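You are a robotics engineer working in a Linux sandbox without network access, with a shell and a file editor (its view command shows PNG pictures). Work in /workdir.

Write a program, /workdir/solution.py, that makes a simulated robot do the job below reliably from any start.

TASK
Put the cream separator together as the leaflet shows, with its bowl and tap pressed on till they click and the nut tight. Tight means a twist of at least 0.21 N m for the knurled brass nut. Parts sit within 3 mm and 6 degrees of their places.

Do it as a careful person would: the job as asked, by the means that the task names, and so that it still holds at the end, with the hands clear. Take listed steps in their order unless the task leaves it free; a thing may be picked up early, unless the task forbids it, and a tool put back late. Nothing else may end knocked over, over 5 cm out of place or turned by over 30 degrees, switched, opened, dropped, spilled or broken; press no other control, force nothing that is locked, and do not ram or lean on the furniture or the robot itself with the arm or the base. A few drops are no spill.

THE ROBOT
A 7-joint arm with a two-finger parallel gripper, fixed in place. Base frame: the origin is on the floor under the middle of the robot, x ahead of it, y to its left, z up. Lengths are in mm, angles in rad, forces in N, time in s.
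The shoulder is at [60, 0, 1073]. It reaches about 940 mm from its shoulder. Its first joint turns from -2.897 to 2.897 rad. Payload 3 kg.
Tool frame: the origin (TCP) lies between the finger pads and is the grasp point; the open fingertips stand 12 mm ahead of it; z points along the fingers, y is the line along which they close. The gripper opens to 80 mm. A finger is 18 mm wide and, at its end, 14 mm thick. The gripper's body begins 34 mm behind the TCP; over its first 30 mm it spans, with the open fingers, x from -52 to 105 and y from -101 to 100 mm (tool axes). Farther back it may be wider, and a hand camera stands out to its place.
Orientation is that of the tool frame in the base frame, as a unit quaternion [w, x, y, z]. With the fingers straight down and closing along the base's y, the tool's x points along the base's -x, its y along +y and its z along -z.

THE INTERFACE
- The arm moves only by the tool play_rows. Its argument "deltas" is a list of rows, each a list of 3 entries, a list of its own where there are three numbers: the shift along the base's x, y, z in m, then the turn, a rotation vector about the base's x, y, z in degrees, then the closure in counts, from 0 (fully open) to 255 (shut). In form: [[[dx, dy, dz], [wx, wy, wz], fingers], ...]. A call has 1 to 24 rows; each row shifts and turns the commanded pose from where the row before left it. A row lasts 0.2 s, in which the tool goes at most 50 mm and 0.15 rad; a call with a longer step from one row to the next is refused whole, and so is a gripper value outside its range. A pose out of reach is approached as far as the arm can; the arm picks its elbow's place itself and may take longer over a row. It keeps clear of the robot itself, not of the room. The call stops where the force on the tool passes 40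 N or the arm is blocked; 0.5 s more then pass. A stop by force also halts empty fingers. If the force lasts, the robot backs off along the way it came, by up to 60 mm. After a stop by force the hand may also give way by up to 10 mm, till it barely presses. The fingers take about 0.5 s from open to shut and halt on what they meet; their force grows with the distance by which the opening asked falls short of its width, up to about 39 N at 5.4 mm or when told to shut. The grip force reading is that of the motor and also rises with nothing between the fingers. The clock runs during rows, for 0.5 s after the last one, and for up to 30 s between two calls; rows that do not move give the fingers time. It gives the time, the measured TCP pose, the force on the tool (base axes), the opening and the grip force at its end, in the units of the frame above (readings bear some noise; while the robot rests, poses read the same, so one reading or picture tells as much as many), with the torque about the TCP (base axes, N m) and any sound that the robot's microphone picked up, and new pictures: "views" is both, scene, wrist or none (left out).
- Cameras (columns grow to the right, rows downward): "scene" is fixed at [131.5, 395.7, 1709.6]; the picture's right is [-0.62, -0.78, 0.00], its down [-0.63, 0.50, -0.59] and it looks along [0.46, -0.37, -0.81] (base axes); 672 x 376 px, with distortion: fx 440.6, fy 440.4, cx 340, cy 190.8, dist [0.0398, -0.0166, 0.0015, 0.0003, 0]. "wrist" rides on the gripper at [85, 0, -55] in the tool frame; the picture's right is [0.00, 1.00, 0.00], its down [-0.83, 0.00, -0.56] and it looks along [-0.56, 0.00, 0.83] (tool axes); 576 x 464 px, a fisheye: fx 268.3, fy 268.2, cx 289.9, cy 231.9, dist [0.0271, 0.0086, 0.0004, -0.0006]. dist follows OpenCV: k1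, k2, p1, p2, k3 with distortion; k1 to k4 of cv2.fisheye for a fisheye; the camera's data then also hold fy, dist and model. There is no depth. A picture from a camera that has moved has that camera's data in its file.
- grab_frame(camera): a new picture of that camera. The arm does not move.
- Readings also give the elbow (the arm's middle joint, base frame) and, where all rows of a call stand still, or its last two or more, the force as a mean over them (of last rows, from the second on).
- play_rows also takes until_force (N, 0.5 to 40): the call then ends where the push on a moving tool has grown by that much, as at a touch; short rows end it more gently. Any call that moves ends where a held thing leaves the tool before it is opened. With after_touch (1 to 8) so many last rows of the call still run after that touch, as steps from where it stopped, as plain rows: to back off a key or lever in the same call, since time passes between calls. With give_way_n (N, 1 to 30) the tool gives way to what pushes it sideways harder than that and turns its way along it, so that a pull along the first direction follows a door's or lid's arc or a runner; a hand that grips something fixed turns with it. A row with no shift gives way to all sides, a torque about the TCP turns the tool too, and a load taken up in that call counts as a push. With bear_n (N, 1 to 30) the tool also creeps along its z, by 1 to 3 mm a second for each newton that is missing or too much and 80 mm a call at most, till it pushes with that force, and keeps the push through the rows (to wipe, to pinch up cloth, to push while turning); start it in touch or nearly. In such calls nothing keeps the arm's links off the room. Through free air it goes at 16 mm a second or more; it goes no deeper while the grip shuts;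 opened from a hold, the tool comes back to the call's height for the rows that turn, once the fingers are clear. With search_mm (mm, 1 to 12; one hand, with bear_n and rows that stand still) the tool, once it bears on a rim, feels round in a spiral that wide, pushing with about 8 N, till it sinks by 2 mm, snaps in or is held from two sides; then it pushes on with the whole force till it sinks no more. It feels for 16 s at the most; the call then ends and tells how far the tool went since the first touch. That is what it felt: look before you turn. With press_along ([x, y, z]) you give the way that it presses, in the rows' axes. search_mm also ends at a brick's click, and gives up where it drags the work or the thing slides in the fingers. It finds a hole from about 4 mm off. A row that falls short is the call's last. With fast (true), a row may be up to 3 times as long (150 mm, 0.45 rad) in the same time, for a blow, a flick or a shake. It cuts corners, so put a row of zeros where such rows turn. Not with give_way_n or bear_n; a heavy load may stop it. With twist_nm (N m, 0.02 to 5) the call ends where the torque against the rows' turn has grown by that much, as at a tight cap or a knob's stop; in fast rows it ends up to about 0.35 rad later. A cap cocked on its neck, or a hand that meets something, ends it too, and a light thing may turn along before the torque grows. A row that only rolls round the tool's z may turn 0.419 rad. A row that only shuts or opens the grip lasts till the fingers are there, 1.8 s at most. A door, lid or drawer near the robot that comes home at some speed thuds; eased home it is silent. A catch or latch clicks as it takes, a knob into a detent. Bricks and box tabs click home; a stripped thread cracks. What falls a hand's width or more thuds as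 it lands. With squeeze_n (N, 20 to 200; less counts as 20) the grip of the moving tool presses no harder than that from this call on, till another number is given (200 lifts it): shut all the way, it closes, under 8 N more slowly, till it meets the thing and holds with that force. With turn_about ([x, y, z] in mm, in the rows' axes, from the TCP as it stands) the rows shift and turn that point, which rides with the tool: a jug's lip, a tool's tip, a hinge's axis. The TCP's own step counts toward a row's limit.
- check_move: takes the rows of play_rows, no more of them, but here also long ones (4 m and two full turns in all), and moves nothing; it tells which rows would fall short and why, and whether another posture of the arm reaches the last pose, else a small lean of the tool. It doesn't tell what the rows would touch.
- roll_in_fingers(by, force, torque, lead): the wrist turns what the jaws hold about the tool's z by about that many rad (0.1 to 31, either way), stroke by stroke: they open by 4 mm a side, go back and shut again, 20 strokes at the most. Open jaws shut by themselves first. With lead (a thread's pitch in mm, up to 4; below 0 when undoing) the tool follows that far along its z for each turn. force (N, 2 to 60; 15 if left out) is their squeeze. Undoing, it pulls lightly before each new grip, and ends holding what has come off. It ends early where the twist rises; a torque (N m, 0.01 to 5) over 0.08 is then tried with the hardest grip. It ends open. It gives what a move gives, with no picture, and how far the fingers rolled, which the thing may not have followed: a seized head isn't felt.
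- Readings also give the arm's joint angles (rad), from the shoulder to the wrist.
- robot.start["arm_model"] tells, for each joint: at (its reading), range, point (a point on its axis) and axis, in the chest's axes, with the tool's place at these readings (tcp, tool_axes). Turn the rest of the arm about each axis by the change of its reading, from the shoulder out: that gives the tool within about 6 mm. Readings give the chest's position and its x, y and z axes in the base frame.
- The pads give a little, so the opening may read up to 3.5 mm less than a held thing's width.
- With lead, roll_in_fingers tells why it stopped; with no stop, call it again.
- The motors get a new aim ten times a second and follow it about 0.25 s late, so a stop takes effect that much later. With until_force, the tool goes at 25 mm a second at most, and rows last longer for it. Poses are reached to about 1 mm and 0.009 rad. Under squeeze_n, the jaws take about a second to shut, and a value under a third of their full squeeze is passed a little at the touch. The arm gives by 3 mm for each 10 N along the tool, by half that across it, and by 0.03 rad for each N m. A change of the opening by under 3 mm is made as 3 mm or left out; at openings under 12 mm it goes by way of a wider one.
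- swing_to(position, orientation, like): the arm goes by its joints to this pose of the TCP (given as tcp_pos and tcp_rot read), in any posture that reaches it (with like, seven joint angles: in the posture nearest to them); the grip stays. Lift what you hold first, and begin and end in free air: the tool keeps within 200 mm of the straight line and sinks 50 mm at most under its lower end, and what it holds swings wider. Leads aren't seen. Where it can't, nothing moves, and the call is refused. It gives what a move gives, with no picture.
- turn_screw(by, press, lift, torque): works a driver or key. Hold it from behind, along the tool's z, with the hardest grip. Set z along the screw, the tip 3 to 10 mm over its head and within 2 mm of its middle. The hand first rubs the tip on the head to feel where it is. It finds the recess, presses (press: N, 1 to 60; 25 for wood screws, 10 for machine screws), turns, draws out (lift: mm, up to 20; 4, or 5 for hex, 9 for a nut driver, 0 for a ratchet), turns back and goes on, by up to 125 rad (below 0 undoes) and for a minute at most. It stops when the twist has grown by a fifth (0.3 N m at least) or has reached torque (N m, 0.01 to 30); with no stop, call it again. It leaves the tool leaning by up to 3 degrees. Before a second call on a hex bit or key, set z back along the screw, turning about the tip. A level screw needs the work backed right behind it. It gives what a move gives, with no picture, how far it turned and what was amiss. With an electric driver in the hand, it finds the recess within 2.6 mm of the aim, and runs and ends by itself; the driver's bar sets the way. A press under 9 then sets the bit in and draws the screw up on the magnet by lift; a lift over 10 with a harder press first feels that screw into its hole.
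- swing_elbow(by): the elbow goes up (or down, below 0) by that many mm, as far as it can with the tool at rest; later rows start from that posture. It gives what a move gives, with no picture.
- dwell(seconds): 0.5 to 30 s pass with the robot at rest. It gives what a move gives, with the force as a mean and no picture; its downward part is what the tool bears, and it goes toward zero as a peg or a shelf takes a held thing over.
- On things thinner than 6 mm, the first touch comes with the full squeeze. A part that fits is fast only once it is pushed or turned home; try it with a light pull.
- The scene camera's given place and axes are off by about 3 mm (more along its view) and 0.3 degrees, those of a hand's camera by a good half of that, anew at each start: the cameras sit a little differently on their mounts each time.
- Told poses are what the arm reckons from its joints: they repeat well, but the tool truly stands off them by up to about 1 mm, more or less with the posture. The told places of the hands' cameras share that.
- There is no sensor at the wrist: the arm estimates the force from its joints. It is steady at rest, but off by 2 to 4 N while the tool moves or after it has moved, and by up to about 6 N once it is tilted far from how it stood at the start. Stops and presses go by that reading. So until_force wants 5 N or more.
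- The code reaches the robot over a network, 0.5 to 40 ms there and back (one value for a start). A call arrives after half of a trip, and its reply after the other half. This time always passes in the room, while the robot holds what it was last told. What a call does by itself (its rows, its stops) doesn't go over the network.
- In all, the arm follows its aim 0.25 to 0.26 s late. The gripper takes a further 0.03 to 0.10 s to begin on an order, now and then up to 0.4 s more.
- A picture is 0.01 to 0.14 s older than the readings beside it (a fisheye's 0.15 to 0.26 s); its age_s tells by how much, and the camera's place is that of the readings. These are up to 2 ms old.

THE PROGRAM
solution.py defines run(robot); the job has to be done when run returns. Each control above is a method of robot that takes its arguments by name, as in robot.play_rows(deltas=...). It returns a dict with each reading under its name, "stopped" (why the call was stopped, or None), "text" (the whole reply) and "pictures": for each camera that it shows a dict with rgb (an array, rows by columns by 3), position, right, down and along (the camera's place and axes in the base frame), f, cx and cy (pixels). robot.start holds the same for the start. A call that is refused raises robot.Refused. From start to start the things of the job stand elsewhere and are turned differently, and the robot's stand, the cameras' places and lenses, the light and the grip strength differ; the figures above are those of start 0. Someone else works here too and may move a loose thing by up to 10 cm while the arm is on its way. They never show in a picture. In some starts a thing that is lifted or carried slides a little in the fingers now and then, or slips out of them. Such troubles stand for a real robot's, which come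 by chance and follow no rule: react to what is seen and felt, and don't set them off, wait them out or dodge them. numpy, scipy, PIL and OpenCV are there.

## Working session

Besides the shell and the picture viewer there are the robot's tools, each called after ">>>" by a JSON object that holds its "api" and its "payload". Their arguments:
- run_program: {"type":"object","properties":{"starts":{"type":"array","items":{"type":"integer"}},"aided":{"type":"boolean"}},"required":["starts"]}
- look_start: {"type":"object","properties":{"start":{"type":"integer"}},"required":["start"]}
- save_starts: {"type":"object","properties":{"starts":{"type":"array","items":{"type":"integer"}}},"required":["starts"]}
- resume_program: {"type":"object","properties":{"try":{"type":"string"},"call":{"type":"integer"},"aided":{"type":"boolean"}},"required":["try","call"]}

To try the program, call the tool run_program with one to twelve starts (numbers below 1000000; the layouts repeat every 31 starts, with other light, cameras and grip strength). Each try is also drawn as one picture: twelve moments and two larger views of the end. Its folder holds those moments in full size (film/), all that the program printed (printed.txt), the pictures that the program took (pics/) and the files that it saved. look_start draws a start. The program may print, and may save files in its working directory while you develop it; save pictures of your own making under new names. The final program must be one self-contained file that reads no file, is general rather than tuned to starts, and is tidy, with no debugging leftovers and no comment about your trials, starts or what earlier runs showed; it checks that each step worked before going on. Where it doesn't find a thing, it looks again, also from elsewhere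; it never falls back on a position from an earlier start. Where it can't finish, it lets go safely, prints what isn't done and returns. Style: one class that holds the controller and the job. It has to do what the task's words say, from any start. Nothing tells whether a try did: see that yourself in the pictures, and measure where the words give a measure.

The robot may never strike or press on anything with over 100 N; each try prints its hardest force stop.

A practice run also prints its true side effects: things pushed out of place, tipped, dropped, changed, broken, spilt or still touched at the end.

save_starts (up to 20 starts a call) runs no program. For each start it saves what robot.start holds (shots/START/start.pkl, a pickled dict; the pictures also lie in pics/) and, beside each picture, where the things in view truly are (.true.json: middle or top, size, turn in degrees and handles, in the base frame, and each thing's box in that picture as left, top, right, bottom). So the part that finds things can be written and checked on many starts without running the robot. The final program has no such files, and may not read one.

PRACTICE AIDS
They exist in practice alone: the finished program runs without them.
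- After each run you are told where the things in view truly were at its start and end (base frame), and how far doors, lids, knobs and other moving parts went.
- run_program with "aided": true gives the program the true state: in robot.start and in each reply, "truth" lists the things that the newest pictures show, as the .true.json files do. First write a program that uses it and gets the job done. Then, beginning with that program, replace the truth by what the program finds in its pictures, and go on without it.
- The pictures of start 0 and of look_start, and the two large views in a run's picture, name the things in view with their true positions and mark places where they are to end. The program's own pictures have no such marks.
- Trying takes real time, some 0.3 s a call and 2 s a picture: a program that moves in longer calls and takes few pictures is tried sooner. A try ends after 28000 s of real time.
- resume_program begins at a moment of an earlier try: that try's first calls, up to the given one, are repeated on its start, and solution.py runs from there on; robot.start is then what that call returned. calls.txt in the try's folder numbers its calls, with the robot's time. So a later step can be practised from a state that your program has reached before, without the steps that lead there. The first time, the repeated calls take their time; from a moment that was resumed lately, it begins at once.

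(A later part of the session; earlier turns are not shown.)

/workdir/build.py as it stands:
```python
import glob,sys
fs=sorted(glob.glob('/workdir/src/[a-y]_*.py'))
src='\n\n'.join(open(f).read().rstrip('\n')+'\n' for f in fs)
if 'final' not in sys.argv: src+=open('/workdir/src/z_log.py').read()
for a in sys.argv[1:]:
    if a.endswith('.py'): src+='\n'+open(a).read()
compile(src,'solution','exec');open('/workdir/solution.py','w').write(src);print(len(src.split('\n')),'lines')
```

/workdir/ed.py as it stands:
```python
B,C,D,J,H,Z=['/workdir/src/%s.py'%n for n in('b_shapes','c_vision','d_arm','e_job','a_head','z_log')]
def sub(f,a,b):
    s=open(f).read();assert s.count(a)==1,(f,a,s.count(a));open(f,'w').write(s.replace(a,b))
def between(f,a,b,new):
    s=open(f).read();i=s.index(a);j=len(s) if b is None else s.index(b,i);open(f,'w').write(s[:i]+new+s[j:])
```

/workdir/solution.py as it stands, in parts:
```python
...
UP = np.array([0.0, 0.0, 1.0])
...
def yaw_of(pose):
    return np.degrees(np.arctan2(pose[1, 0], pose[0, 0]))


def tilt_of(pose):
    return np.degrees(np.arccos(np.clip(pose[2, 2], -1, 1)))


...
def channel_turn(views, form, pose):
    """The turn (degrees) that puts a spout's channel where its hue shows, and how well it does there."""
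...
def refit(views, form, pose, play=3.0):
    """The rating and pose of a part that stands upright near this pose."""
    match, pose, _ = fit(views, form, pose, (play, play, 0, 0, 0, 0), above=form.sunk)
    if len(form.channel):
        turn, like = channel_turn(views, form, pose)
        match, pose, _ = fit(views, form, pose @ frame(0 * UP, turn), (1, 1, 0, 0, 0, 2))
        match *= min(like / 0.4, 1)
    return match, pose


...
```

```bash
cd /workdir/src && sed -n 1,290p e_job.py
```

```text
# ---------------------------------------------------------------- the job

class Assembler:
    """Moves the arm, keeps track of the things on the table and follows the leaflet.

    A step that fails raises LookupError if a new look at the table may help, else RuntimeError.
    """

    def __init__(self, robot):
        self.robot, self.reading = robot, robot.start
        self.arm = make_arm(robot.start)
        self.aim, self.opening, self.clicked = self.tool(), 80, False
        self.camera = placed(np.linalg.inv(self.aim), np.array(robot.start["pictures"]["wrist"]["position"]))
        self.mount, self.wood, self.stand = np.zeros(6), None, None
        self.parts, self.views, self.doubted = leaflet_steps(), [], []
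        self.fixtures, self.crank, self.wall = [], [], []
        self.held, self.hold, self.for_good, self.brought = None, None, False, False

    # ------------------------------------------------------------ moving

    def tool(self):
        pose = frame(self.reading["tcp_pos"])
        pose[:3, :3] = Rotation.from_quat(np.roll(self.reading["tcp_rot"], -1)).as_matrix()
        return pose

    def joints(self):
        return np.array(self.reading["joint angles"])

    def note(self, reply):
        """Takes in a reply and tells whether the call went all the way."""
        self.reading = reply
        self.clicked |= any(line.startswith("heard") and ("snap" in line or "click" in line)
                            for line in reply["text"].splitlines())
        if reply["stopped"] or "out of reach" in reply["text"]:
            self.aim = self.tool()
            return False
        return True

    def move(self, pose, step=45.0, **options):
        """Goes straight to a tool pose and tells whether it got there."""
        shift = (pose - self.aim)[:3, 3]
        turn = Rotation.from_matrix(pose[:3, :3] @ self.aim[:3, :3].T).as_rotvec(degrees=True)
        count = int(np.ceil(max(np.linalg.norm(shift) / step, np.linalg.norm(turn) / 8, 1)))
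        row = [(shift / count / 1000).tolist(), (turn / count).tolist(), round(255 * (1 - self.opening / 80))]
        self.aim = pose
        return all(self.note(self.robot.play_rows(deltas=[row] * min(24, count - done), **options))
                   for done in range(0, count, 24))

    def grip(self, opening, **options):
        self.opening = opening
        self.move(self.aim, **options)

    def touch(self, pose, step=4.0):
        """Goes to a tool pose unless it meets something, and tells how far above the pose it ends."""
        for _ in range(3):
            before = self.tool()[2, 3]
            self.move(pose, step, until_force=7)
            height = self.tool()[2, 3]
            if height - pose[2, 3] < 5 or before - height < 4:
                break
        return height - pose[2, 3]

    def swing(self, joints, pose=None):
        """Goes by the joints to a posture, in stages that keep near the straight line."""
        path = forward(self.arm, np.linspace(self.joints(), joints, 13))[0]
        places = path[:, :3, 3]
        if (np.linalg.norm(places - np.linspace(places[0], places[-1], 13), axis=1).max() > 150
                or places[:, 2].min() < places[[0, -1], 2].min() - 35):
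            return self.swing((self.joints() + joints) / 2) and self.swing(joints, pose)
        pose = path[-1] if pose is None else pose
        quaternion = np.roll(Rotation.from_matrix(pose[:3, :3]).as_quat(), 1)
        try:
            reply = self.robot.swing_to(position=pose[:3, 3].tolist(), orientation=quaternion.tolist(), like=joints.tolist())
        except self.robot.Refused:
            return all(self.move(stage) for stage in (*path[2:-1:2], pose))
        self.aim = pose
        return self.note(reply)

    def travel(self, pose, like=None):
        """Goes to a tool pose over whatever is in the way, in a posture near like."""
        blocks, tips = self.obstacles(self.held), finger_balls(self.opening)
        if self.held:
            tips = np.vstack([tips, part_balls(self.held.form, self.hold)])
        if like is None:
            like = best_postures(self.arm, pose[None], blocks, tips)[0][0]
        end = postures(self.arm, pose[None], like[2], like)[0][0]
        first, last = route(self.arm, self.joints(), end, blocks, tips)
        rises, sinks = np.abs(first - self.joints()).max() > 0.02, np.abs(last - end).max() > 0.02
        if not ((not rises or self.move(forward(self.arm, first[None])[0][0]))
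                and (self.swing(last) and self.move(pose) if sinks else self.swing(end, pose))):
            raise LookupError("the arm was stopped on its way")

    def obstacles(self, *ignored, done=()):
        """All blocks but those of the ignored parts; the parts in done count as put on."""
        blocks = self.fixtures + self.crank + self.wall
        for part in self.parts:
            blocks += part.holder
            pose = self.goal_of(part) if any(part is other for other in done) else part.pose
            if pose is not None and not any(part is other for other in ignored):
                blocks += part_blocks(part.form, pose)
        return blocks

    def top(self):
        """The height that the separator has reached."""
        return max([TABLE + 127] + [part.pose[2, 3] + part.form.height for part in self.parts if part.seated])

    def goal_of(self, part):
        """Where a part belongs: centred on the one that it goes onto, else on the stand."""
        parent = next((other.pose for other in self.parts if other.seated and other.kind == part.on), self.stand)
        return frame((*parent[:2, 3], TABLE + part.seat), yaw_of(self.stand) + (part.turn or 0))

    # ------------------------------------------------------------ looking

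    def look(self, wide=False):
        self.move(self.aim, views="wrist")
        view = make_view(self.reading["pictures"]["wrist"])
        view.position, view.wood, view.wide = placed(self.tool(), self.camera), self.wood, wide
        remount(view, self.mount)
        mask_hand(view, self.tool(), self.reading["gripper_width"])
        return view

    def look_from(self, turn, inward, yaw, height=None):
        """A view from a place given by its bearing and distance relative to the stand's."""
        shoulder = self.arm.points[0] * (1, 1, 0)
        x, y, _ = self.stand[:3, 3] - shoulder
        bearing = np.degrees(np.arctan2(y, x)) + turn
        place = shoulder + max(np.hypot(x, y) - inward, 380) * heading(bearing) + (height or max(1080, self.top() + 100)) * UP
        self.travel(tool_pose(place, bearing + yaw))
        return self.look(wide=True)

    def spot_stand(self):
        """Finds the stand in the scene camera's picture, with the arm swung aside if need be."""
        picture = self.robot.start["pictures"]["scene"]
        for turn in (-0.9, 1.8, 0):
            scene = make_view(picture)
            match, place = red_column(scene)
            if match > 0.4:
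                self.stand, scene.wood = frame(place), wood_colour(scene, place)
                return scene
            self.swing(self.joints() + (turn, 0, 0, 0, 0, 0, 0))
            picture = self.robot.grab_frame(camera="scene")["pictures"]["scene"]
        raise RuntimeError("the separator's stand isn't to be seen")

    def survey(self):
        """Measures the stand and the camera's seat, then finds the obstacles and the parts."""
        scene = self.spot_stand()
        if not any(self.calibrate() for _ in range(3)):
            raise RuntimeError("the separator's stand doesn't look as it should")
        cans = search([scene], SHAPES["can"], [self.stand @ frame((ahead, side * left, 0))
                                               for ahead in (270, 360) for left in (370, 460, 550) for side in (-1, 1)], 1)
        lean = np.eye(4)
        lean[:3, :3] = Rotation.from_euler("y", np.arctan2(138, 270)).as_matrix()
        self.fixtures, self.crank = stand_blocks(self.stand)
        self.fixtures += [post(pose, 75, 220) for match, pose in cans if match > 0.3]
        self.fixtures.append(block(find_leaflet(self.views[:3], self.stand) @ lean, (0, -212, 0), (150, 212, 308)))
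        self.find_parts(self.views)
        self.find_wall()

    def calibrate(self):
        """Fits the stand and the camera's seat to views from all round, and tells whether they match."""
        form, self.mount = SHAPES["stand"], np.zeros(6)
        cup = SimpleNamespace(**{**vars(form), "lines": []})
        wide = [self.look_from(*place) for place in LOOKOUTS[:3]]
        self.wood = np.median([wood_colour(view, self.stand[:3, 3]) for view in wide], 0)
        for view in wide:
            view.wood = self.wood
        tiles = [self.stand @ frame((x, y, 0)) for x in (-90, 0, 90) for y in (-90, 0, 90)]
        for _, self.stand in search(wide, cup, tiles, 1):
            close = [self.look_from(0, 0, yaw, 950) for yaw in (-90, 0, 90, 180)]
            views, self.views = wide + close, wide + close[-1:]
            _, pose, _ = fit(close, cup, self.stand, (5, 5, 0, 0, 0, 0))
            _, pose, self.mount = fit(views, cup, pose, (3, 3, 0, 0, 0, 0), mount_spread=(2.5,) * 3 + (0.2,) * 3)
            x, y, _ = pose[:3, 3] - self.arm.points[0]
            pose = max((frame(pose[:3, 3], np.degrees(np.arctan2(y, x)) + turn) for turn in range(-88, 89, 2)),
                       key=lambda pose: rating(views, form, pose, spacing=6)[0])
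            match, self.stand, change = fit(views, form, pose, (1, 1, 0, 0, 0, 1.5), mount_spread=(1,) * 3 + (0.15,) * 3)
            self.mount = self.mount + change
            return match > 0.4

    def find_wall(self):
        """Blocks the room beyond the table's left end, where a wall may be."""
        lefts = [placed(np.linalg.inv(self.stand), part.pose[:3, 3])[1] for part in self.parts if part.pose is not None]
        strips = placed(self.stand, np.stack(np.meshgrid(range(-200, 201, 20), range(0, 900, 10), [0]), -1)[:, :, 0])
        end = 10 * np.flatnonzero(wood_at(self.views, strips).mean(1) > 0.5).max(initial=0)
        end = np.clip(end, max(lefts, default=0) + 55, max(lefts, default=0) + 160)
        self.wall = [block(self.stand, (-300, end, 0), (500, end + 100, 900))]

    def find_parts(self, views=()):
        """Finds all loose parts, and looks from further places while one is missing."""
        self.views = list(views) or [self.look_from(*place) for place in LOOKOUTS[:3]]
        for place in LOOKOUTS[3:]:
            if self.match_parts():
                return
            self.views.append(self.look_from(*place))
        self.match_parts()

    def match_parts(self):
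        """Gives each loose part the best matching place that is left, and tells whether all got one."""
        loose, found = [part for part in self.parts if not part.seated], []
        for kind in dict.fromkeys(part.kind for part in loose):
            form, group = SHAPES[kind], [part for part in loose if part.kind == kind]
            options = [refit(self.views, form, part.pose) for part in group if part.pose is not None]
            if self.doubts(kind, options) or sum(match > 0.45 for match, _ in options) < len(group):
                options += look_for(self.views, form, self.stand, len(group) + 3)
            found += [(match - 0.15 * self.doubts(kind, [(match, pose)]), kind, pose) for match, pose in options
                      if distances(pose[:3, 3] + 5 * UP, self.fixtures) > 0]
        taken = [(self.stand, 55)]
        for part in loose:
            part.pose, part.holder = None, []
        for match, kind, pose in sorted(found, key=lambda entry: -entry[0]):
            part = next((part for part in loose if part.kind == kind and part.pose is None), None)
            if part and match > 0.3 and all(np.linalg.norm((pose - other)[:2, 3]) > radius + part.form.radius - 20
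                                            for other, radius in taken):
                part.pose = pose
                taken.append((pose, part.form.radius + 10))
                foot = raised(pose, -part.form.stands_at)
                if part.form.stands_at:
                    part.holder = [post(foot, 50, 14), post(foot, 9, 57)]
                if part.form.sunk > 0:
                    part.holder = [post(foot, 26, part.form.sunk)]
        return all(part.pose is not None for part in loose)

    def doubts(self, kind, options):
        """How often a close look has failed to show this kind of part at these places."""
        return sum(kind == other and np.linalg.norm(pose[:3, 3] - place) < 10
                   for _, pose in options for other, place in self.doubted)

    def feel_held(self, seen=True):
        """Makes sure that the held part is still between the fingers."""
        part = self.held
        if abs(self.reading["gripper_width"] - part.width) > 6 or not seen:
            self.held = None
            raise LookupError(f"the {part.kind} slipped out of the fingers")

    def measure_held(self):
        """Fits the held part to a new picture, unless it is gone."""
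        part, view, tool = self.held, self.look(), self.tool()
        basis = frame(tool[:3, 3], np.degrees(np.arctan2(-tool[0, 1], tool[1, 1])))
        spreads = ((2, 1.5, 2.5, 2, 2, 3), (4, 2, 5, 4, 6, 6)) if part.wall else ((0.7, 0.7, 3, 0.5, 0.7, 0), (3, 1, 5, 1, 5, 0))
        likely, other = (fit([view], part.form, tool @ self.hold, spread, basis) for spread in spreads)
        match, pose, _ = other if other[0] > likely[0] + 0.06 else likely
        self.feel_held(match > 0.3 or not part.wall)
        if match > 0.3:
            self.hold = np.linalg.inv(tool) @ pose

    def sits(self, part, goal, slack=0.0):
        """Measures a part on the separator, and tells whether it is in its place or up to slack above it."""
        for rise, play in ((0, 0.8), (25, 2), (0, 5)):
            if rise:
                self.move(raised(self.aim, rise))
            view, spread = self.look(), np.array([1, 1, 1, 1, 1, part.turn is not None]) * play + (0, 0, slack / 2, 0, 0, 0)
            match, pose, _ = fit([view], part.form, raised(goal, slack / 2), spread)
            part.pose, off = pose if match > 0.45 else None, np.linalg.inv(goal) @ pose
            twist = channel_turn([view], part.form, pose)[0] if part.turn is not None else 0
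            if (match > 0.45 and np.linalg.norm(off[:3, 3] - np.clip(off[2, 3], 0, slack) * UP) < 3
                    and tilt_of(off) < 4 and (part.turn is None or abs(yaw_of(off)) < 4) and abs(twist) < 10):
                return True
        return False

    # ------------------------------------------------------------ handling

    def choose_grasp(self, part, for_good=True, done=()):
        """The best tool pose for taking a part, its joint angles and its cost.

        A grasp for good also has to suit the part's place on the separator.
        """
        blocks, tips = self.obstacles(part, done=done), finger_balls(part.opening)
        ways = np.array([(yaw, pitch, side) for yaw in range(0, 360, 15) for pitch in range(-part.slant, part.slant + 1, 12)
                         for side in ((-1, 1) if part.wall else (0,))], float)
        for spread in (5, 2.5, 1.2, 0):
            poses, costs = grasps(part, ways)
            joints, pose_costs = best_postures(self.arm, poses, blocks, tips, part.rise)
            costs += pose_costs + 2 * np.abs(joints[:, 6] - self.joints()[6])
            if for_good:
                costs += self.goal_costs(part, np.linalg.inv(part.pose) @ poses)
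            best = costs.argsort()[:10]
            if costs[best[0]] < 50:
                break
            ways = np.vstack([ways[best] + (spread * a, spread * b, 0) for a in (-1, 0, 1) for b in (-1, 0, 1)])
        return poses[best[0]], joints[best[0]], costs[best[0]]

    def goal_costs(self, part, hands):
        """What it costs to put a part on with the tool at these poses in the part's frame."""
        ends = self.goal_of(part) @ hands
        if part.turn is not None:
            hidden = hands[:, 0, 0] < -0.35
            return best_postures(self.arm, ends, self.fixtures, np.zeros((0, 4)), 80)[1] + 200 * hidden
        if part.kind == "nut":
            return BLOCKED * (hands[:, 2, 2] > -0.9999)
        below = [post(self.goal_of(other), other.form.radius, other.form.height) for other in self.parts
```

```bash
cd /workdir/src && sed -n 290,530p e_job.py; cat z_log.py build.py ed.py
```

```text
        below = [post(self.goal_of(other), other.form.radius, other.form.height) for other in self.parts
                 if other.kind == part.on] + [post(self.stand, 60, 127)]
        balls = hand_balls()
        centres = balls[:, :3] @ ends[:, :3, :3].transpose(0, 2, 1) + ends[:, None, :3, 3]
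        return gap_costs((distances(centres, below) - balls[:, 3]).min(1))

    def pick(self, part, for_good=True):
        """Goes over a part, finds it from close by and takes it."""
        self.grip(part.opening)
        for _ in range(3):
            grasp, joints, cost = self.choose_grasp(part, for_good)
            if cost > BLOCKED:
                raise LookupError(f"there is no room to take the {part.kind}")
            self.travel(raised(grasp, part.rise), joints)
            before = part.pose
            match, pose = refit([self.look()], part.form, before, 5)
            if match < 0.4:
                self.doubted.append((part.kind, before[:3, 3]))
                raise LookupError(f"the {part.kind} isn't where it was")
            part.pose, grasp = pose, pose @ np.linalg.inv(before) @ grasp
            if np.linalg.norm((grasp - self.aim)[:2, 3]) < (8 if cost < 50 else 2):
                break
        self.for_good = for_good
        self.take(part, grasp)
        self.lift(part)

    def take(self, part, grasp):
        """Grips a part from just above."""
        if np.linalg.norm((grasp - self.aim)[:2, 3]) > 1:
            self.move(raised(grasp, part.rise))
        arrived = self.touch(grasp, 5) < 3
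        if arrived:
            self.grip(0, squeeze_n=part.squeeze)
        if not arrived or abs(self.reading["gripper_width"] - part.width) > 5:
            self.release(part)
            raise LookupError(f"the fingers didn't get hold of the {part.kind}")
        self.held, self.hold = part, np.linalg.inv(self.tool()) @ part.pose

    def lift(self, part):
        """Lifts the held part, from under the crank first if it reaches there, and measures it in the fingers."""
        slide = next(way for far in range(0, 200, 6) for way in circle(far, 0, 8)
                     if distances((part.pose[:3, 3] + way) * (1, 1, 0) + (TABLE + 23) * UP, self.crank) > part.form.radius + 3)
        if slide.any() and part.pose[2, 3] < TABLE + 35:
            self.move(frame(slide + 2 * UP) @ self.aim, 8)
        self.move(raised(self.aim, part.rise), 20)
        self.measure_held()

    def carry(self, goals, height):
        """Brings the held part to that height over the goal that suits the arm best, and returns that goal."""
        part = self.held
        narrow = [other for other in self.parts if other.seated and other.form.radius < 40]
        joints, costs = best_postures(self.arm, goals @ np.linalg.inv(self.hold), self.obstacles(part, *narrow),
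                                      np.zeros((0, 4)), height)
        best = np.argmin(costs + 6 * np.abs(joints[:, 6] - (-2 if part.kind == "nut" else -0.4)))
        self.travel(raised(goals[best], height) @ np.linalg.inv(self.hold), joints[best])
        return goals[best]

    def line_up(self, pose):
        """Brings the held part to a pose, as measured in pictures."""
        for _ in range(3):
            self.measure_held()
            wanted = pose @ np.linalg.inv(self.hold)
            off = np.linalg.norm((self.tool() @ self.hold - pose)[:3, 3])
            self.move(wanted @ np.linalg.inv(self.tool()) @ self.aim)
            if off < 2.5:
                break

    def lower(self, part, goal):
        """Lowers the held part onto its place; if it stands on a rim, it feels round for the way in."""
        entry = raised(goal, part.entry - part.seat)
        for attempt in range(3):
            self.touch(entry @ np.linalg.inv(self.hold), 8)
            self.line_up(entry)
            self.clicked = False
            bottom = raised(self.aim, part.rests - part.entry - 3)
            left = self.touch(bottom)
            if left > 6 and attempt:
                self.move(self.aim, bear_n=8, search_mm=5, press_along=[0, 0, -1])
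                self.aim = self.tool()
                left = self.touch(raised(self.aim, (bottom - self.aim)[2, 3]))
            if left < 6:
                return
        self.move(raised(self.aim, part.rise), 20)
        self.for_good = part.form.sunk > 0
        raise LookupError(f"the {part.kind} doesn't go on")

    def release(self, part):
        self.held = None
        self.grip(part.opening)
        self.move(raised(self.aim, part.rise), 20)

    def press_home(self):
        """Presses the held part down until it clicks, and tells whether it did."""
        for _ in range(16):
            if self.clicked or self.reading["contact_force"][2] > 36 or not self.move(raised(self.aim, -2.5), 1.25):
                break
        self.move(raised(self.aim, (self.tool() - self.aim)[2, 3]))
        return self.clicked

    def tighten(self):
        """Runs the held nut down, and tells whether the twist got high enough.

        The twist only shows as it rises, so a nut that gives no such rise is eased and turned home again.
        """
        part = self.held
        place = self.tool()[:3, 3] * (1, 1, 0) + (TABLE + part.seat + part.tip + 14.5) * UP
        self.opening = part.opening
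        for turn in (10, 10, 10, 10, 10, -3, 10):
            self.note(self.robot.roll_in_fingers(by=turn, force=20, torque=0.35, lead=1.5 * np.sign(turn).item()))
            self.aim, text = self.tool(), self.reading["text"]
            slip = re.search(r"at about ([\d.]+) N m", text)
            if turn > 0 and ("rose to the torque" in text or (slip and float(slip[1]) > 0.26)):
                return True
            self.grip(part.opening)
            self.move(frame(place - self.aim[:3, 3]) @ self.aim)
        return False

    def finish(self, part, goal):
        """Fastens the held part where it rests, if its step asks for that, lets it go and checks it."""
        self.feel_held()
        fast = part.fasten is None or getattr(self, part.fasten)()
        self.release(part)
        part.seated = self.sits(part, goal) and fast
        if not part.seated:
            raise LookupError(f"the {part.kind} doesn't sit as it should")

    def seat(self, part):
        """Puts the held part on the separator."""
        goal, self.brought = self.goal_of(part), True
        goals = turned(goal, 10 if part.turn is None else 360)
        goal = self.carry(goals, max(self.top() + 20, TABLE + part.entry) - goal[2, 3])
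        self.lower(part, goal)
        self.finish(part, goal)

    def set_aside(self, part):
        """Puts the held part down on a free and handy spot of the table."""
        spots = placed(self.stand, np.array([(ahead, left, 0) for ahead in range(-200, 120, 20) for left in range(-460, 461, 20)]))
        reach, from_stand, from_hand = (np.linalg.norm((spots - place)[:, :2], axis=1)
                                        for place in (self.arm.points[0], self.stand[:3, 3], self.aim[:3, 3]))
        bare = wood_at(self.views, spots[:, None] + circle(part.form.reach + 15, 0, 12)).mean(1)
        merit = (np.minimum(distances(spots + 10 * UP, self.obstacles(part)) - part.form.reach, 45) + 100 * bare
                 - np.maximum(np.abs(reach - 540) - 140, 0) - np.maximum(230 - from_stand, 0) - 0.02 * from_hand)
        best = distinct([(merit[i], frame(spots[i])) for i in np.flatnonzero(merit > merit.max() - 10)], 35)[:6]
        goal = self.carry(np.vstack([turned(spot, 20) for _, spot in best]), 40)
        self.measure_held()
        self.touch(raised(goal, -6) @ np.linalg.inv(self.hold))
        part.pose = goal
        self.release(part)

    def make_handy(self, part, done=()):
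        """Moves a part to a better spot if it can't be taken for good where it is, once the parts in done are on."""
        later = self.choose_grasp(part, True, done)[2]
        if later > 60 and self.choose_grasp(part, False)[2] < min(later - 40, BLOCKED):
            self.pick(part, for_good=False)
            self.set_aside(part)

    def fetch(self, part):
        """Gets a part into the fingers, held as its step needs."""
        if self.held and not self.for_good:
            self.set_aside(self.held)
        if self.held:
            return
        if part.pose is None:
            raise LookupError(f"the {part.kind} isn't to be seen")
        waiting = [other for other in self.parts if not other.seated]
        for i, other in enumerate(waiting):
            overhung = other.kind in ("chamber", "float") and part.kind in ("base", "blue spout")
            if other.pose is not None and other.form.sunk < 0 and (other is part or overhung):
                self.make_handy(other, waiting[:i])
        self.pick(part)

    def mend(self, part):
        """Tells whether a part that left the fingers lies on the separator, and goes on with it from there."""
        goal, place = self.goal_of(part), self.tool() @ self.hold
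        if np.linalg.norm((place - goal)[:2, 3]) > 60:
            return False
        goal = frame(goal[:3, 3], yaw_of(place if part.turn is None else goal))
        self.move(raised(goal, part.rests - part.seat + part.rise) @ np.linalg.inv(self.hold), 20)
        in_place = self.sits(part, goal, part.rests - part.seat if part.fasten else 0)
        if in_place and not part.fasten:
            part.seated = True
        elif in_place:
            self.take(part, frame((*goal[:2, 3], part.pose[2, 3]), yaw_of(goal)) @ np.linalg.inv(self.hold))
            self.finish(part, goal)
        elif part.pose is not None and part.pose[2, 3] > TABLE + part.rests - 4:
            self.take(part, part.pose @ np.linalg.inv(self.hold))
            self.lift(part)
        return part.seated or self.held is not None

    def take_stock(self, part):
        """Finds out after a mishap where things are."""
        self.move(raised(self.aim, 30))
        if self.held:
            return self.measure_held()
        self.grip(part.opening)
        if not (self.brought and self.mend(part)):
            self.brought = False
            self.find_parts()

    def install(self, part):
        """Does one step of the leaflet, and takes it up again after each mishap."""
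        self.brought = False
        for attempt in range(8):
            try:
                if attempt:
                    self.take_stock(part)
                if not part.seated:
                    self.fetch(part)
                    self.seat(part)
                return
            except LookupError as trouble:
                print(f"Trying again, as {trouble}.")
        raise RuntimeError(f"the {part.kind} couldn't be put on")

    def stand_clear(self):
        """Puts down what is still held and lifts the hand away."""
        try:
            if self.held:
                self.set_aside(self.held)
            self.move(raised(self.aim, 50))
        except (LookupError, self.robot.Refused) as trouble:
            print(f"The hand isn't clear, as {trouble}.")

    def run(self):
        try:
            self.survey()
            for part in self.parts:
                self.install(part)
            print("The separator is together.")
        except (RuntimeError, LookupError, self.robot.Refused) as trouble:
            print(f"Stopped, as {trouble}. Not put on:", ", ".join(part.kind for part in self.parts if not part.seated))
        self.stand_clear()


def run(robot):
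    Assembler(robot).run()


# ---- development only
import pickle as _pk, time as _tm, re as _re, traceback as _tb
_S = SimpleNamespace(n=0, A=None, fits=[], depth=0)
def _w(t): open('log.txt', 'a').write(t + '\n')
class _R:
    def __init__(s, r): s._r = r; s.start = r.start; s.Refused = r.Refused
    def __getattr__(s, k):
        def f(**a):
            try: r = getattr(s._r, k)(**a)
            except s.Refused as e: _w('   REFUSED %s %s' % (k, e)); raise
            _S.n += 1; t = r['text']
            if 'tcp_pos' in r:
                extra = '; '.join(l for l in t.split('\n') if not l.startswith(('time_s', 'tcp_', 'contact_f', 'ft_t', 'gripper_w', 'grip_f', 'joint ang', 'elbow', 'chest', 'mean force', 'joints allow')))
                _w('   %d %.1f %s%s %s F%s Tz%.2f w%.1f g%.0f q%s %s' % (_S.n, r['time_s'], k[:5], len(a.get('deltas', '')) or '', r['tcp_pos'], r['contact_force'], r['ft_torque'][2], r['gripper_width'], r['grip_force'], np.round(r['joint angles'], 2).tolist(), extra.replace('the force on the tool changed by as much as was asked; the commanded pose now lies on the row\'s line, as far along as the tool got', 'touch')[:400]))
            return r
        return f
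def _wrap(name):
    f = getattr(Assembler, name)
    def g(self, *a, **k):
        _S.A = self; _w('%s %s' % (name, getattr(a[0], 'kind', '') if a else ''))
        if name == 'install': _pk.dump({k: v for k, v in vars(self).items() if k not in ('robot', 'views', 'reading')}, open('state_%d.pkl' % _S.n, 'wb'))
        try: return f(self, *a, **k)
        except Exception as e: _w('!! %s: %r' % (name, e)); raise
    setattr(Assembler, name, g)
for _n in ('install', 'pick', 'seat', 'set_aside', 'find_parts', 'press_home', 'tighten', 'release', 'lower', 'take', 'stand_clear', 'mend'):
    if hasattr(Assembler, _n): _wrap(_n)
_look = Assembler.look
def _look2(self, *a, **k):
    v = _look(self, *a, **k); v.n = _S.n; v.tool = self.tool(); v.width = self.reading['gripper_width']; _S.A = self
    _S.fits.append(dict(n=_S.n, view={k: x for k, x in vars(v).items() if k not in ('gx', 'gy', 'grain', 'colour', 'clear')}))
    return v
Assembler.look = _look2
_fit = fit
def fit(views, form, pose, spread, basis=None, above=-1.0, mount_spread=(0,) * 6):
    r = _fit(views, form, pose, spread, basis, above, mount_spread)
    if len(views) == 1 and hasattr(views[0], 'n'):
        kind = [k for k, f in SHAPES.items() if f is form]; B = (basis if basis is not None else np.eye(4))[:3, :3]
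        rv = Rotation.from_matrix(r[1][:3, :3] @ pose[:3, :3].T).as_rotvec(degrees=True) @ B
        _w(' fit %s %s n%d %.2f at %s d %s rot %s tilt %.1f' % (kind, 'held' if basis is not None else '', views[0].n, r[0], r[1][:3, 3].round(1), ((r[1] - pose)[:3, 3] @ B).round(1), rv.round(1), tilt_of(r[1])))
        _S.fits.append(dict(n=views[0].n, kind=kind, start=pose, pose=r[1], match=r[0], spread=spread, basis=basis, above=above))
    return r
_cg = Assembler.choose_grasp
def _cg2(self, part, *a, **k):
    r = _cg(self, part, *a, **k); _w(' grasp %s cost %.0f tilt %.0f q %s' % (part.kind, r[2], 180 - tilt_of(r[0]), r[1].round(2).tolist())); return r
Assembler.choose_grasp = _cg2
_route = route
def route(arm, start, end, blocks, tips):
    r = _route(arm, start, end, blocks, tips)
    g = [clearances(arm, np.linspace(a, b, 30), blocks, tips).min() for a, b in ((start, r[0]), r, (r[1], end))]
    if g[1] < 28 or min(g) < 0: _w(' route gaps %s' % np.round(g))
    return r
_RESUME = None
def run(robot):
    np.set_printoptions(suppress=True)
    try:
        if _RESUME is None: Assembler(_R(robot)).run()
        else: _resume(_R(robot))
    except Exception: print(_tb.format_exc()[-900:])
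    finally: _pk.dump(_S.fits, open('fits.pkl', 'wb'))cat: build.py: No such file or directory
cat: ed.py: No such file or directory
```

```bash
cd /workdir && cat build.py ed.py && cat > tmp/e1.py <<'E'
import sys; sys.path.insert(0,'/workdir')
from ed import *
sub(C,"match *= min(like / 0.4, 1)","match *= min(like / 0.25, 1)")
sub(J,"""            twist = channel_turn([view], part.form, pose)[0] if part.turn is not None else 0
            if (match > 0.45 and np.linalg.norm(off[:3, 3] - np.clip(off[2, 3], 0, slack) * UP) < 3
                    and tilt_of(off) < 4 and (part.turn is None or abs(yaw_of(off)) < 4) and abs(twist) < 10):
                return True
""","""            if match > 0.45 and np.linalg.norm(off[:3, 3] - np.clip(off[2, 3], 0, slack) * UP) < 3 and tilt_of(off) < 4:
                if part.turn is None:
                    return True
                twist, like = channel_turn([view], part.form, pose)
                if abs(yaw_of(off)) < 4 and abs(twist) < 10 and like > 0.1:
                    return True
""")
E
python3 tmp/e1.py && python3 build.py && wc -l solution.py && ls runs | tail -3
```

```text
import glob,sys
fs=sorted(glob.glob('/workdir/src/[a-y]_*.py'))
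src='\n\n'.join(open(f).read().rstrip('\n')+'\n' for f in fs)
if 'final' not in sys.argv: src+=open('/workdir/src/z_log.py').read()
for a in sys.argv[1:]:
    if a.endswith('.py'): src+='\n'+open(a).read()
compile(src,'solution','exec');open('/workdir/solution.py','w').write(src);print(len(src.split('\n')),'lines')
B,C,D,J,H,Z=['/workdir/src/%s.py'%n for n in('b_shapes','c_vision','d_arm','e_job','a_head','z_log')]
def sub(f,a,b):
    s=open(f).read();assert s.count(a)==1,(f,a,s.count(a));open(f,'w').write(s.replace(a,b))
def between(f,a,b,new):
    s=open(f).read();i=s.index(a);j=len(s) if b is None else s.index(b,i);open(f,'w').write(s[:i]+new+s[j:])
1279 lines
1278 solution.py
018_start28
018_start29
018_start30
```

>>> {"api": "run_program", "payload": {"starts": [7,13,14,15,17,18]}}

```text
start 7: the program ran to its end; ended at 693 s after 375 calls; force stops 0; side effects: none; picture: runs/019_start7/film.png
truly, at the start (base frame, mm): white cone disc middle [148.0, 591.0, 779.0], turned -42.0 degrees; white cone disc middle [217.0, 530.0, 779.0], turned -42.0 degrees; white cone disc middle [285.0, 469.0, 779.0], turned -42.0 degrees; white cone disc middle [209.0, 660.0, 779.0], turned -42.0 degrees; white cone disc middle [278.0, 598.0, 779.0], turned -42.0 degrees; red top disc middle [346.0, 537.0, 784.0], turned -42.0 degrees; separator bowl hood middle [528.0, 581.0, 769.0], turned 74.0 degrees; blue skim milk spout middle [566.0, 242.0, 753.0], turned 129.0 degrees; yellow cream spout middle [752.0, 58.0, 753.0], turned -125.0 degrees; white float chamber middle [401.0, 402.0, 763.0], turned 60.0 degrees; orange float middle [713.0, 405.0, 751.0], turned 71.0 degrees; separator milk tank middle [837.0, 242.0, 785.0], turned -44.0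 degrees; separator bowl base middle [540.0, 755.0, 777.0], turned 56.0 degrees; knurled brass nut middle [390.0, 657.0, 746.0], turned 29.0 degrees; black milk tap middle [432.0, 707.0, 794.0], turned -31.0 degrees
truly, at the end (base frame, mm): blue skim milk spout middle [557.0, 450.0, 875.0], turned -99.0 degrees; yellow cream spout middle [594.0, 410.0, 895.0], turned 12.0 degrees; white float chamber middle [587.0, 446.0, 925.0], turned 49.0 degrees; separator milk tank middle [587.0, 446.0, 987.0], turned -45.0 degrees; black milk tap middle [587.0, 446.0, 1006.0], turned -61.0 degrees; cream separator crank middle [666.0, 525.0, 777.0], turned to 0.0 degrees (shut 0.0, open 360.0)
truly, parts that move: cream separator crank turns from 0 (shut) to 360 (open) degrees: 0 at the start, 0 to 0 on the way, 0 at the end
Trying again, as the float isn't where it was.
The separator is together.

start 13: the program ran to its end; ended at 685 s after 376 calls; force stops 0; side effects: none; picture: runs/019_start13/film.png
truly, at the start (base frame, mm): white cone disc middle [241.0, 554.0, 779.0], turned -39.0 degrees; white cone disc middle [313.0, 496.0, 779.0], turned -39.0 degrees; white cone disc middle [385.0, 439.0, 779.0], turned -39.0 degrees; white cone disc middle [299.0, 625.0, 779.0], turned -39.0 degrees; white cone disc middle [371.0, 568.0, 779.0], turned -39.0 degrees; red top disc middle [443.0, 511.0, 784.0], turned -39.0 degrees; separator bowl hood middle [575.0, 560.0, 769.0], turned 3.0 degrees; blue skim milk spout middle [655.0, 230.0, 753.0], turned 133.0 degrees; yellow cream spout middle [760.0, 44.0, 753.0], turned 22.0 degrees; white float chamber middle [438.0, 282.0, 763.0], turned 164.0 degrees; orange float middle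 [760.0, 470.0, 751.0], turned 67.0 degrees; separator milk tank middle [918.0, 199.0, 785.0], turned -54.0 degrees; separator bowl base middle [224.0, 710.0, 777.0], turned 19.0 degrees; knurled brass nut middle [491.0, 668.0, 746.0], turned 69.0 degrees; black milk tap middle [452.0, 770.0, 794.0], turned -12.0 degrees; disc holder middle [342.0, 532.0, 768.0], turned -39.0 degrees
truly, at the end (base frame, mm): blue skim milk spout middle [593.0, 416.0, 875.0], turned -99.0 degrees; yellow cream spout middle [630.0, 375.0, 895.0], turned 9.0 degrees; white float chamber middle [623.0, 410.0, 925.0], turned 164.0 degrees; separator milk tank middle [622.0, 410.0, 987.0], turned -74.0 degrees; black milk tap middle [622.0, 410.0, 1006.0], turned -22.0 degrees; cream separator crank middle [702.0, 489.0, 777.0], turned to 0.0 degrees (shut 0.0, open 360.0)
truly, parts that move: cream separator crank turns from 0 (shut) to 360 (open) degrees: 0 at the start, 0 to 0 on the way, 0 at the end
The separator is together.

start 14: the program ran to its end; ended at 743 s after 411 calls; force stops 0; side effects: none; picture: runs/019_start14/film.png
truly, at the start (base frame, mm): white cone disc middle [268.0, 579.0, 779.0], turned -87.0 degrees; white cone disc middle [273.0, 487.0, 779.0], turned -87.0 degrees; white cone disc middle [278.0, 396.0, 779.0], turned -87.0 degrees; white cone disc middle [360.0, 585.0, 779.0], turned -87.0 degrees; white cone disc middle [365.0, 493.0, 779.0], turned -87.0 degrees; red top disc middle [370.0, 401.0, 784.0], turned -87.0 degrees; separator bowl hood middle [645.0, 251.0, 769.0], turned 160.0 degrees; blue skim milk spout middle [336.0, 49.0, 753.0], turned 92.0 degrees; yellow cream spout middle [296.0, -148.0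, 753.0], turned 176.0 degrees; white float chamber middle [283.0, 275.0, 763.0], turned -87.0 degrees; orange float middle [592.0, 107.0, 751.0], turned -147.0 degrees; separator milk tank middle [516.0, -169.0, 785.0], turned -111.0 degrees; separator bowl base middle [595.0, 402.0, 777.0], turned -1.0 degrees; knurled brass nut middle [641.0, 480.0, 746.0], turned -111.0 degrees; black milk tap middle [581.0, 592.0, 794.0], turned -123.0 degrees; disc holder middle [319.0, 490.0, 768.0], turned -87.0 degrees
truly, at the end (base frame, mm): blue skim milk spout middle [464.0, 226.0, 875.0], turned -146.0 degrees; yellow cream spout middle [461.0, 171.0, 895.0], turned -33.0 degrees; orange float middle [592.0, 107.0, 751.0], turned -147.0 degrees; separator milk tank middle [516.0, -169.0, 785.0], turned -111.0 degrees; black milk tap middle [581.0, 592.0, 794.0], turned -123.0 degrees; cream separator crank middle [592.0, 200.0, 777.0], turned to 0.0 degrees (shut 0.0, open 360.0); cream separator leaflet middle [817.0, 264.0, 873.0], turned -90.0 degrees; skimming pan middle [780.0, -260.0, 772.0], turned -90.0 degrees
truly, parts that move: cream separator crank turns from 0 (shut) to 360 (open) degrees: 0 at the start, 0 to 0 on the way, 0 at the end
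Trying again, as the arm was stopped on its way.
Trying again, as the arm was stopped on its way.
Trying again, as the fingers didn't get hold of the float.
Trying again, as the fingers didn't get hold of the float.
Trying again, as the fingers didn't get hold of the float.
Trying again, as the fingers didn't get hold of the float.
Trying again, as the fingers didn't get hold of the float.
Trying again, as the fingers didn't get hold of the float.
Trying again, as the fingers didn't get hold of the float.
Trying again, as the fingers didn't get hold of the float.
Stopped, as the float couldn't be put on. Not put on: float, tank, tap

start 15: the program ran to its end; ended at 510 s after 300 calls; force stops 0; side effects: none; picture: runs/019_start15/film.png
truly, at the start (base frame, mm): white cone disc middle [378.0, 602.0, 779.0], turned -119.0 degrees; white cone disc middle [333.0, 521.0, 779.0], turned -119.0 degrees; white cone disc middle [289.0, 441.0, 779.0], turned -119.0 degrees; white cone disc middle [458.0, 557.0, 779.0], turned -119.0 degrees; white cone disc middle [414.0, 477.0, 779.0], turned -119.0 degrees; red top disc middle [370.0, 396.0, 784.0], turned -119.0 degrees; separator bowl hood middle [637.0, 95.0, 769.0], turned -19.0 degrees; blue skim milk spout middle [327.0, 31.0, 753.0], turned 159.0 degrees; yellow cream spout middle [323.0, -214.0, 753.0], turned -178.0 degrees; white float chamber middle [340.0, 252.0, 763.0], turned -94.0 degrees; orange float middle [504.0, 54.0, 751.0], turned -25.0 degrees; separator milk tank middle [543.0, -126.0, 785.0], turned -100.0 degrees; separator bowl base middle [611.0, 325.0, 777.0], turned 160.0 degrees; knurled brass nut middle [444.0, 295.0, 746.0], turned 124.0 degrees; black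 milk tap middle [585.0, 641.0, 794.0], turned -69.0 degrees; disc holder middle [374.0, 499.0, 768.0], turned -119.0 degrees
truly, at the end (base frame, mm): separator bowl hood middle [480.0, 200.0, 878.0], turned 11.0 degrees; blue skim milk spout middle [327.0, 31.0, 753.0], turned 159.0 degrees; yellow cream spout middle [323.0, -214.0, 753.0], turned -178.0 degrees; white float chamber middle [340.0, 252.0, 763.0], turned -94.0 degrees; orange float middle [504.0, 54.0, 751.0], turned -25.0 degrees; separator milk tank middle [543.0, -126.0, 785.0], turned -100.0 degrees; separator bowl base middle [480.0, 200.0, 881.0], turned -1.0 degrees; knurled brass nut middle [444.0, 295.0, 746.0], turned 124.0 degrees; cream separator crank middle [592.0, 200.0, 777.0], turned to 0.0 degrees (shut 0.0, open 360.0); disc holder middle [374.0, 499.0, 768.0], turned -119.0 degrees; cream separator leaflet middle [803.0, 220.0, 873.0], turned -89.0 degrees
truly, parts that move: cream separator crank turns from 0 (shut) to 360 (open) degrees: 0 at the start, 0 to 0 on the way, 0 at the end
Trying again, as the fingers didn't get hold of the nut.
Trying again, as the fingers didn't get hold of the nut.
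Trying again, as the fingers didn't get hold of the nut.
Trying again, as the fingers didn't get hold of the nut.
Trying again, as the fingers didn't get hold of the nut.
Trying again, as the fingers didn't get hold of the nut.
Trying again, as the fingers didn't get hold of the nut.
Trying again, as the fingers didn't get hold of the nut.
Stopped, as the nut couldn't be put on. Not put on: nut, blue spout, yellow spout, chamber, float, tank, tap

start 17: the program ran to its end; ended at 831 s after 410 calls; force stops 0; side effects: none; picture: runs/019_start17/film.png
truly, at the start (base frame, mm): white cone disc middle [506.0, 203.0, 779.0], turned -99.0 degrees; white cone disc middle [492.0, 112.0, 779.0], turned -99.0 degrees; white cone disc middle [478.0, 21.0, 779.0], turned -99.0 degrees; white cone disc middle [597.0, 189.0, 779.0], turned -99.0 degrees; white cone disc middle [583.0, 98.0, 779.0], turned -99.0 degrees; red top disc middle [569.0, 7.0, 784.0], turned -99.0 degrees; separator bowl hood middle [833.0, -148.0, 769.0], turned 107.0 degrees; blue skim milk spout middle [509.0, -339.0, 753.0], turned 125.0 degrees; yellow cream spout middle [510.0, -554.0, 753.0], turned -177.0 degrees; white float chamber middle [525.0, -129.0, 763.0], turned 160.0 degrees; orange float middle [825.0, -356.0, 751.0], turned -51.0 degrees; separator milk tank middle [696.0, -558.0, 785.0], turned -94.0 degrees; separator bowl base middle [723.0, -44.0, 777.0], turned 2.0 degrees; knurled brass nut middle [838.0, 75.0, 746.0], turned -1.0 degrees; black milk tap middle [803.0, 156.0, 794.0], turned -117.0 degrees
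truly, at the end (base frame, mm): blue skim milk spout middle [663.0, -176.0, 875.0], turned -144.0 degrees; yellow cream spout middle [659.0, -231.0, 895.0], turned -35.0 degrees; white float chamber middle [680.0, -199.0, 925.0], turned 140.0 degrees; separator milk tank middle [679.0, -199.0, 987.0], turned -72.0 degrees; black milk tap middle [679.0, -199.0, 1006.0], turned -156.0 degrees; cream separator crank middle [792.0, -200.0, 777.0], turned to 0.0 degrees (shut 0.0, open 360.0)
truly, parts that move: cream separator crank turns from 0 (shut) to 360 (open) degrees: 0 at the start, 0 to 0 on the way, 0 at the end
Trying again, as the float isn't where it was.
Trying again, as the arm was stopped on its way.
Trying again, as the nut slipped out of the fingers.
Trying again, as the arm was stopped on its way.
Trying again, as the yellow spout slipped out of the fingers.
The separator is together.

start 18: the program ran to its end; ended at 619 s after 320 calls; force stops 0; side effects: none; picture: runs/019_start18/film.png
truly, at the start (base frame, mm): white cone disc middle [302.0, 614.0, 779.0], turned -80.0 degrees; white cone disc middle [319.0, 524.0, 779.0], turned -80.0 degrees; white cone disc middle [336.0, 433.0, 779.0], turned -80.0 degrees; white cone disc middle [393.0, 631.0, 779.0], turned -80.0 degrees; white cone disc middle [410.0, 541.0, 779.0], turned -80.0 degrees; red top disc middle [426.0, 450.0, 784.0], turned -80.0 degrees; separator bowl hood middle [642.0, 248.0, 769.0], turned 2.0 degrees; blue skim milk spout middle [407.0, 38.0, 753.0], turned 91.0 degrees; yellow cream spout middle [309.0, -192.0, 753.0], turned -179.0 degrees; white float chamber middle [334.0, 229.0, 763.0], turned 94.0 degrees; orange float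 middle [574.0, 73.0, 751.0], turned -95.0 degrees; separator milk tank middle [533.0, -191.0, 785.0], turned -171.0 degrees; separator bowl base middle [598.0, 354.0, 777.0], turned -87.0 degrees; knurled brass nut middle [414.0, 328.0, 746.0], turned 128.0 degrees; black milk tap middle [544.0, 646.0, 794.0], turned -62.0 degrees; cream separator crank middle [592.0, 200.0, 777.0], turned to 0.1 degrees (shut 0.0, open 360.0)
truly, at the end (base frame, mm): blue skim milk spout middle [463.0, 223.0, 875.0], turned -144.0 degrees; yellow cream spout middle [459.0, 169.0, 895.0], turned -34.0 degrees; white float chamber middle [480.0, 200.0, 925.0], turned 123.0 degrees; separator milk tank middle [480.0, 200.0, 987.0], turned -111.0 degrees; black milk tap middle [480.0, 200.0, 1006.0], turned -82.0 degrees; cream separator crank middle [592.0, 200.0, 777.0], turned to 0.1 degrees (shut 0.0, open 360.0)
truly, parts that move: cream separator crank turns from 0 (shut) to 360 (open) degrees: 0.1 at the start, 0.1 to 0.1 on the way, 0.1 at the end
The separator is together.
```

```bash
cd /workdir && grep -n "!!\|stopped\|out of reach" runs/019_start14/log.txt | cut -c1-420 | head -30; echo; grep -n "!!\|stopped\|out of reach" runs/019_start17/log.txt | cut -c1-420 | head
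```

```text
45:   30 63.2 play_6 [479.8, 200.3, 904.8] F[-0.2, 1.9, -0.8] Tz-0.05 w15.4 g39 q[0.51, 0.04, -0.06, 2.51, 0.0, 0.59, -0.43] stopped in row 6: touch
117:   73 119.7 play_12 [480.7, 199.7, 904.1] F[-0.8, 0.3, -0.9] Tz-0.04 w56.8 g18 q[0.47, 0.04, -0.02, 2.52, -0.0, 0.58, -0.33] stopped in row 9: touch
118:   74 120.7 play_5 [480.7, 199.8, 904.0] F[-0.2, 1.3, -1.4] Tz-0.06 w56.8 g18 q[0.46, 0.04, -0.02, 2.52, -0.0, 0.58, -0.33] stopped in row 2: touch
289:   173 255.8 play_20 [479.3, 199.3, 908.5] F[-0.3, 1.4, -0.7] Tz0.12 w30.4 g39 q[0.38, 0.03, 0.07, 2.52, 0.0, 0.58, -0.34] stopped in row 20: touch
323:   193 283.1 play_4 [479.7, 200.2, 930.5] F[0.1, 3.0, -0.6] Tz0.08 w25.2 g39 q[0.42, -0.02, 0.03, 2.5, 0.0, 0.66, -2.0] stopped in row 4: touch
334:   203 441.1 roll_ [479.2, 200.4, 920.5] F[0.1, 1.3, -2.7] Tz-0.14 w40.3 g0 q[0.23, 0.01, 0.21, 2.5, 0.02, 0.65, 0.64] fingers rolled: 7.505; strokes: 5; stopped: the twist at the wrist rose to the torque asked for
362:   216 463.1 play_4 [330.1, 22.2, 861.7] F[-0.6, 1.3, -2.2] Tz-0.19 w1.2 g39 q[-0.96, -1.27, 1.5, 3.03, 1.57, 1.31, 1.45] out of reach, approached as far as the arm can: row 2 (row 2: joint 4 at its end (1 is at the shoulder); short by 22.0 mm and 0.017 rad)
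363:!! seat: LookupError('the arm was stopped on its way')
369:   219 465.7 play_6 [329.0, 30.8, 900.0] F[-0.7, 1.1, -2.8] Tz-0.13 w1.2 g39 q[-0.88, -1.51, 1.4, 3.03, 1.46, 1.52, 1.5] out of reach, approached as far as the arm can: row 1 (row 1: the arm would meet the robot's body; short by 12.0 mm and 0.052 rad)
370:!! seat: LookupError('the arm was stopped on its way')
391:   233 483.9 play_6 [490.8, 257.7, 894.1] F[-0.8, 1.2, -0.3] Tz-0.01 w1.2 g39 q[-1.24, -1.03, 1.68, 2.24, 1.16, 1.26, 0.04] stopped in row 6: touch
426:   253 511.3 play_8 [493.3, 256.5, 911.8] F[-1.2, 0.5, -0.9] Tz-0.06 w0.9 g39 q[0.52, 0.12, 0.02, 2.37, -0.03, 0.66, -2.42] stopped in row 8: touch
459:   272 537.3 play_8 [480.5, 200.6, 937.6] F[-0.6, 1.5, -2.4] Tz0.08 w56.5 g39 q[0.39, -0.03, 0.05, 2.49, 0.0, 0.69, -0.42] stopped in row 8: touch
476:   281 550.7 play_10 [596.6, 106.4, 794.3] F[-1.5, 2.2, -3.2] Tz-0.25 w21.8 g0 q[-0.48, 0.59, 0.59, 2.23, -0.28, 0.4, -1.29] the forearm leant on something, up to 42 N; hardest press of base, trunk or arm so far: 41 N; stops so far: 1; stopped in row 9: the arm was blocked (forearm on something outside); the commanded pose is now the measured one
477:   282 552.1 play_6 [597.6, 107.5, 784.1] F[-0.1, 0.6, -2.3] Tz-0.04 w21.8 g0 q[-0.46, 0.62, 0.56, 2.23, -0.3, 0.37, -1.28] the forearm leant on something, up to 42 N; hardest press of base, trunk or arm so far: 41 N; stops so far: 2; stopped in row 5: the arm was blocked (forearm on something outside); the commanded pose is now the measured one
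478:   283 553.1 play_5 [600.3, 107.8, 785.4] F[-1.8, 1.7, -3.1] Tz-0.19 w21.8 g0 q[-0.45, 0.62, 0.56, 2.22, -0.3, 0.36, -1.27] the forearm leant on something, up to 44 N; hardest press of base, trunk or arm so far: 43 N; stops so far: 3; stopped in row 3: the arm was blocked (forearm on something outside); the commanded pose is now the measured one
482:!! take: LookupError("the fingers didn't get hold of the float")
483:!! pick: LookupError("the fingers didn't get hold of the float")
504:   300 578.5 play_10 [595.8, 107.7, 783.7] F[-0.6, 1.5, -2.0] Tz-0.13 w21.8 g0 q[-0.45, 0.61, 0.56, 2.23, -0.29, 0.37, -1.28] the forearm leant on something, up to 43 N; hardest press of base, trunk or arm so far: 43 N; stops so far: 4; stopped in row 9: the arm was blocked (forearm on something outside); the commanded pose is now the measured one
505:   301 579.5 play_4 [598.0, 108.6, 784.2] F[0.1, 2.3, -2.0] Tz-0.14 w21.8 g0 q[-0.45, 0.61, 0.56, 2.22, -0.3, 0.37, -1.28] the forearm leant on something, up to 45 N; hardest press of base, trunk or arm so far: 43 N; stops so far: 5; stopped in row 3: the arm was blocked (forearm on something outside); the commanded pose is now the measured one
509:!! take: LookupError("the fingers didn't get hold of the float")
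510:!! pick: LookupError("the fingers didn't get hold of the float")
530:   317 604.5 play_10 [596.4, 103.7, 777.1] F[-1.4, 3.3, -1.0] Tz-0.13 w21.8 g0 q[-0.46, 0.63, 0.56, 2.22, -0.31, 0.36, -1.27] the forearm leant on something, up to 44 N; hardest press of base, trunk or arm so far: 43 N; stops so far: 6; stopped in row 10: the arm was blocked (forearm on something outside); the commanded pose is now the measured one
531:   318 605.5 play_3 [599.2, 102.4, 776.3] F[-1.5, 2.0, -1.3] Tz-0.11 w21.8 g0 q[-0.45, 0.64, 0.55, 2.22, -0.31, 0.36, -1.27] the forearm leant on something, up to 45 N; hardest press of base, trunk or arm so far: 44 N; stops so far: 7; stopped in row 3: the arm was blocked (forearm on something outside); the commanded pose is now the measured one
535:!! take: LookupError("the fingers didn't get hold of the float")
536:!! pick: LookupError("the fingers didn't get hold of the float")
556:   334 630.8 play_10 [595.7, 103.1, 776.0] F[-1.5, 2.3, -0.7] Tz-0.17 w21.8 g0 q[-0.45, 0.63, 0.55, 2.22, -0.32, 0.36, -1.26] the forearm leant on something, up to 45 N; hardest press of base, trunk or arm so far: 44 N; stops so far: 8; stopped in row 10: the arm was blocked (forearm on something outside); the commanded pose is now the measured one
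557:   335 631.9 play_3 [598.5, 102.6, 775.4] F[-1.7, 0.8, -1.7] Tz-0.09 w21.8 g0 q[-0.45, 0.64, 0.55, 2.22, -0.32, 0.36, -1.27] the forearm leant on something, up to 44 N; hardest press of base, trunk or arm so far: 44 N; stops so far: 9; stopped in row 3: the arm was blocked (forearm on something outside); the commanded pose is now the measured one
561:!! take: LookupError("the fingers didn't get hold of the float")
562:!! pick: LookupError("the fingers didn't get hold of the float")

28:!! pick: LookupError("the float isn't where it was")
65:   41 84.4 play_12 [720.5, 79.5, 765.3] F[1.1, -0.9, 0.5] Tz0.04 w10.7 g37 q[0.03, 0.77, 0.09, 1.84, 0.44, 0.37, -1.23] stopped in row 12: touch
66:   42 85.5 play_2 [720.2, 79.1, 765.3] F[1.0, -0.3, -0.2] Tz0.05 w10.7 g37 q[0.03, 0.77, 0.09, 1.84, 0.44, 0.37, -1.23] stopped in row 2: touch
94:   59 106.0 play_6 [679.8, -200.8, 915.7] F[0.3, 0.7, -0.5] Tz-0.07 w15.4 g37 q[-0.3, 0.48, -0.01, 1.81, 0.01, 0.85, -0.32] stopped in row 5: touch
95:   60 107.6 play_4 [679.7, -200.5, 905.1] F[0.6, 0.2, 0.7] Tz0.06 w15.4 g38 q[-0.3, 0.5, -0.01, 1.81, 0.0, 0.83, -0.31] stopped in row 4: touch
267:   161 243.6 play_12 [680.2, -200.9, 903.3] F[-0.4, -0.6, 1.1] Tz0.06 w57.0 g18 q[-0.3, 0.5, -0.01, 1.82, 0.02, 0.81, -0.33] stopped in row 9: touch
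268:   162 244.7 play_5 [680.1, -200.9, 902.9] F[-0.6, -0.3, 0.2] Tz-0.01 w57.0 g17 q[-0.3, 0.5, -0.01, 1.82, 0.02, 0.81, -0.33] stopped in row 3: touch
367:   220 326.2 swing [765.5, -114.9, 988.1] F[0.4, -0.8, 0.9] Tz-0.14 w0.0 g26 q[-0.16, 0.6, 0.0, 1.43, -0.0, 1.12, -1.03] heard: thud; stopped: the held thing left the tool; the commanded pose is now the measured one
368:!! seat: LookupError('the arm was stopped on its way')
409:   246 365.8 play_4 [679.7, -201.1, 930.5] F[-0.7, 0.5, 1.0] Tz0.09 w27.0 g37 q[-0.33, 0.46, 0.02, 1.8, -0.02, 0.88, -1.96] stopped in row 4: touch
```

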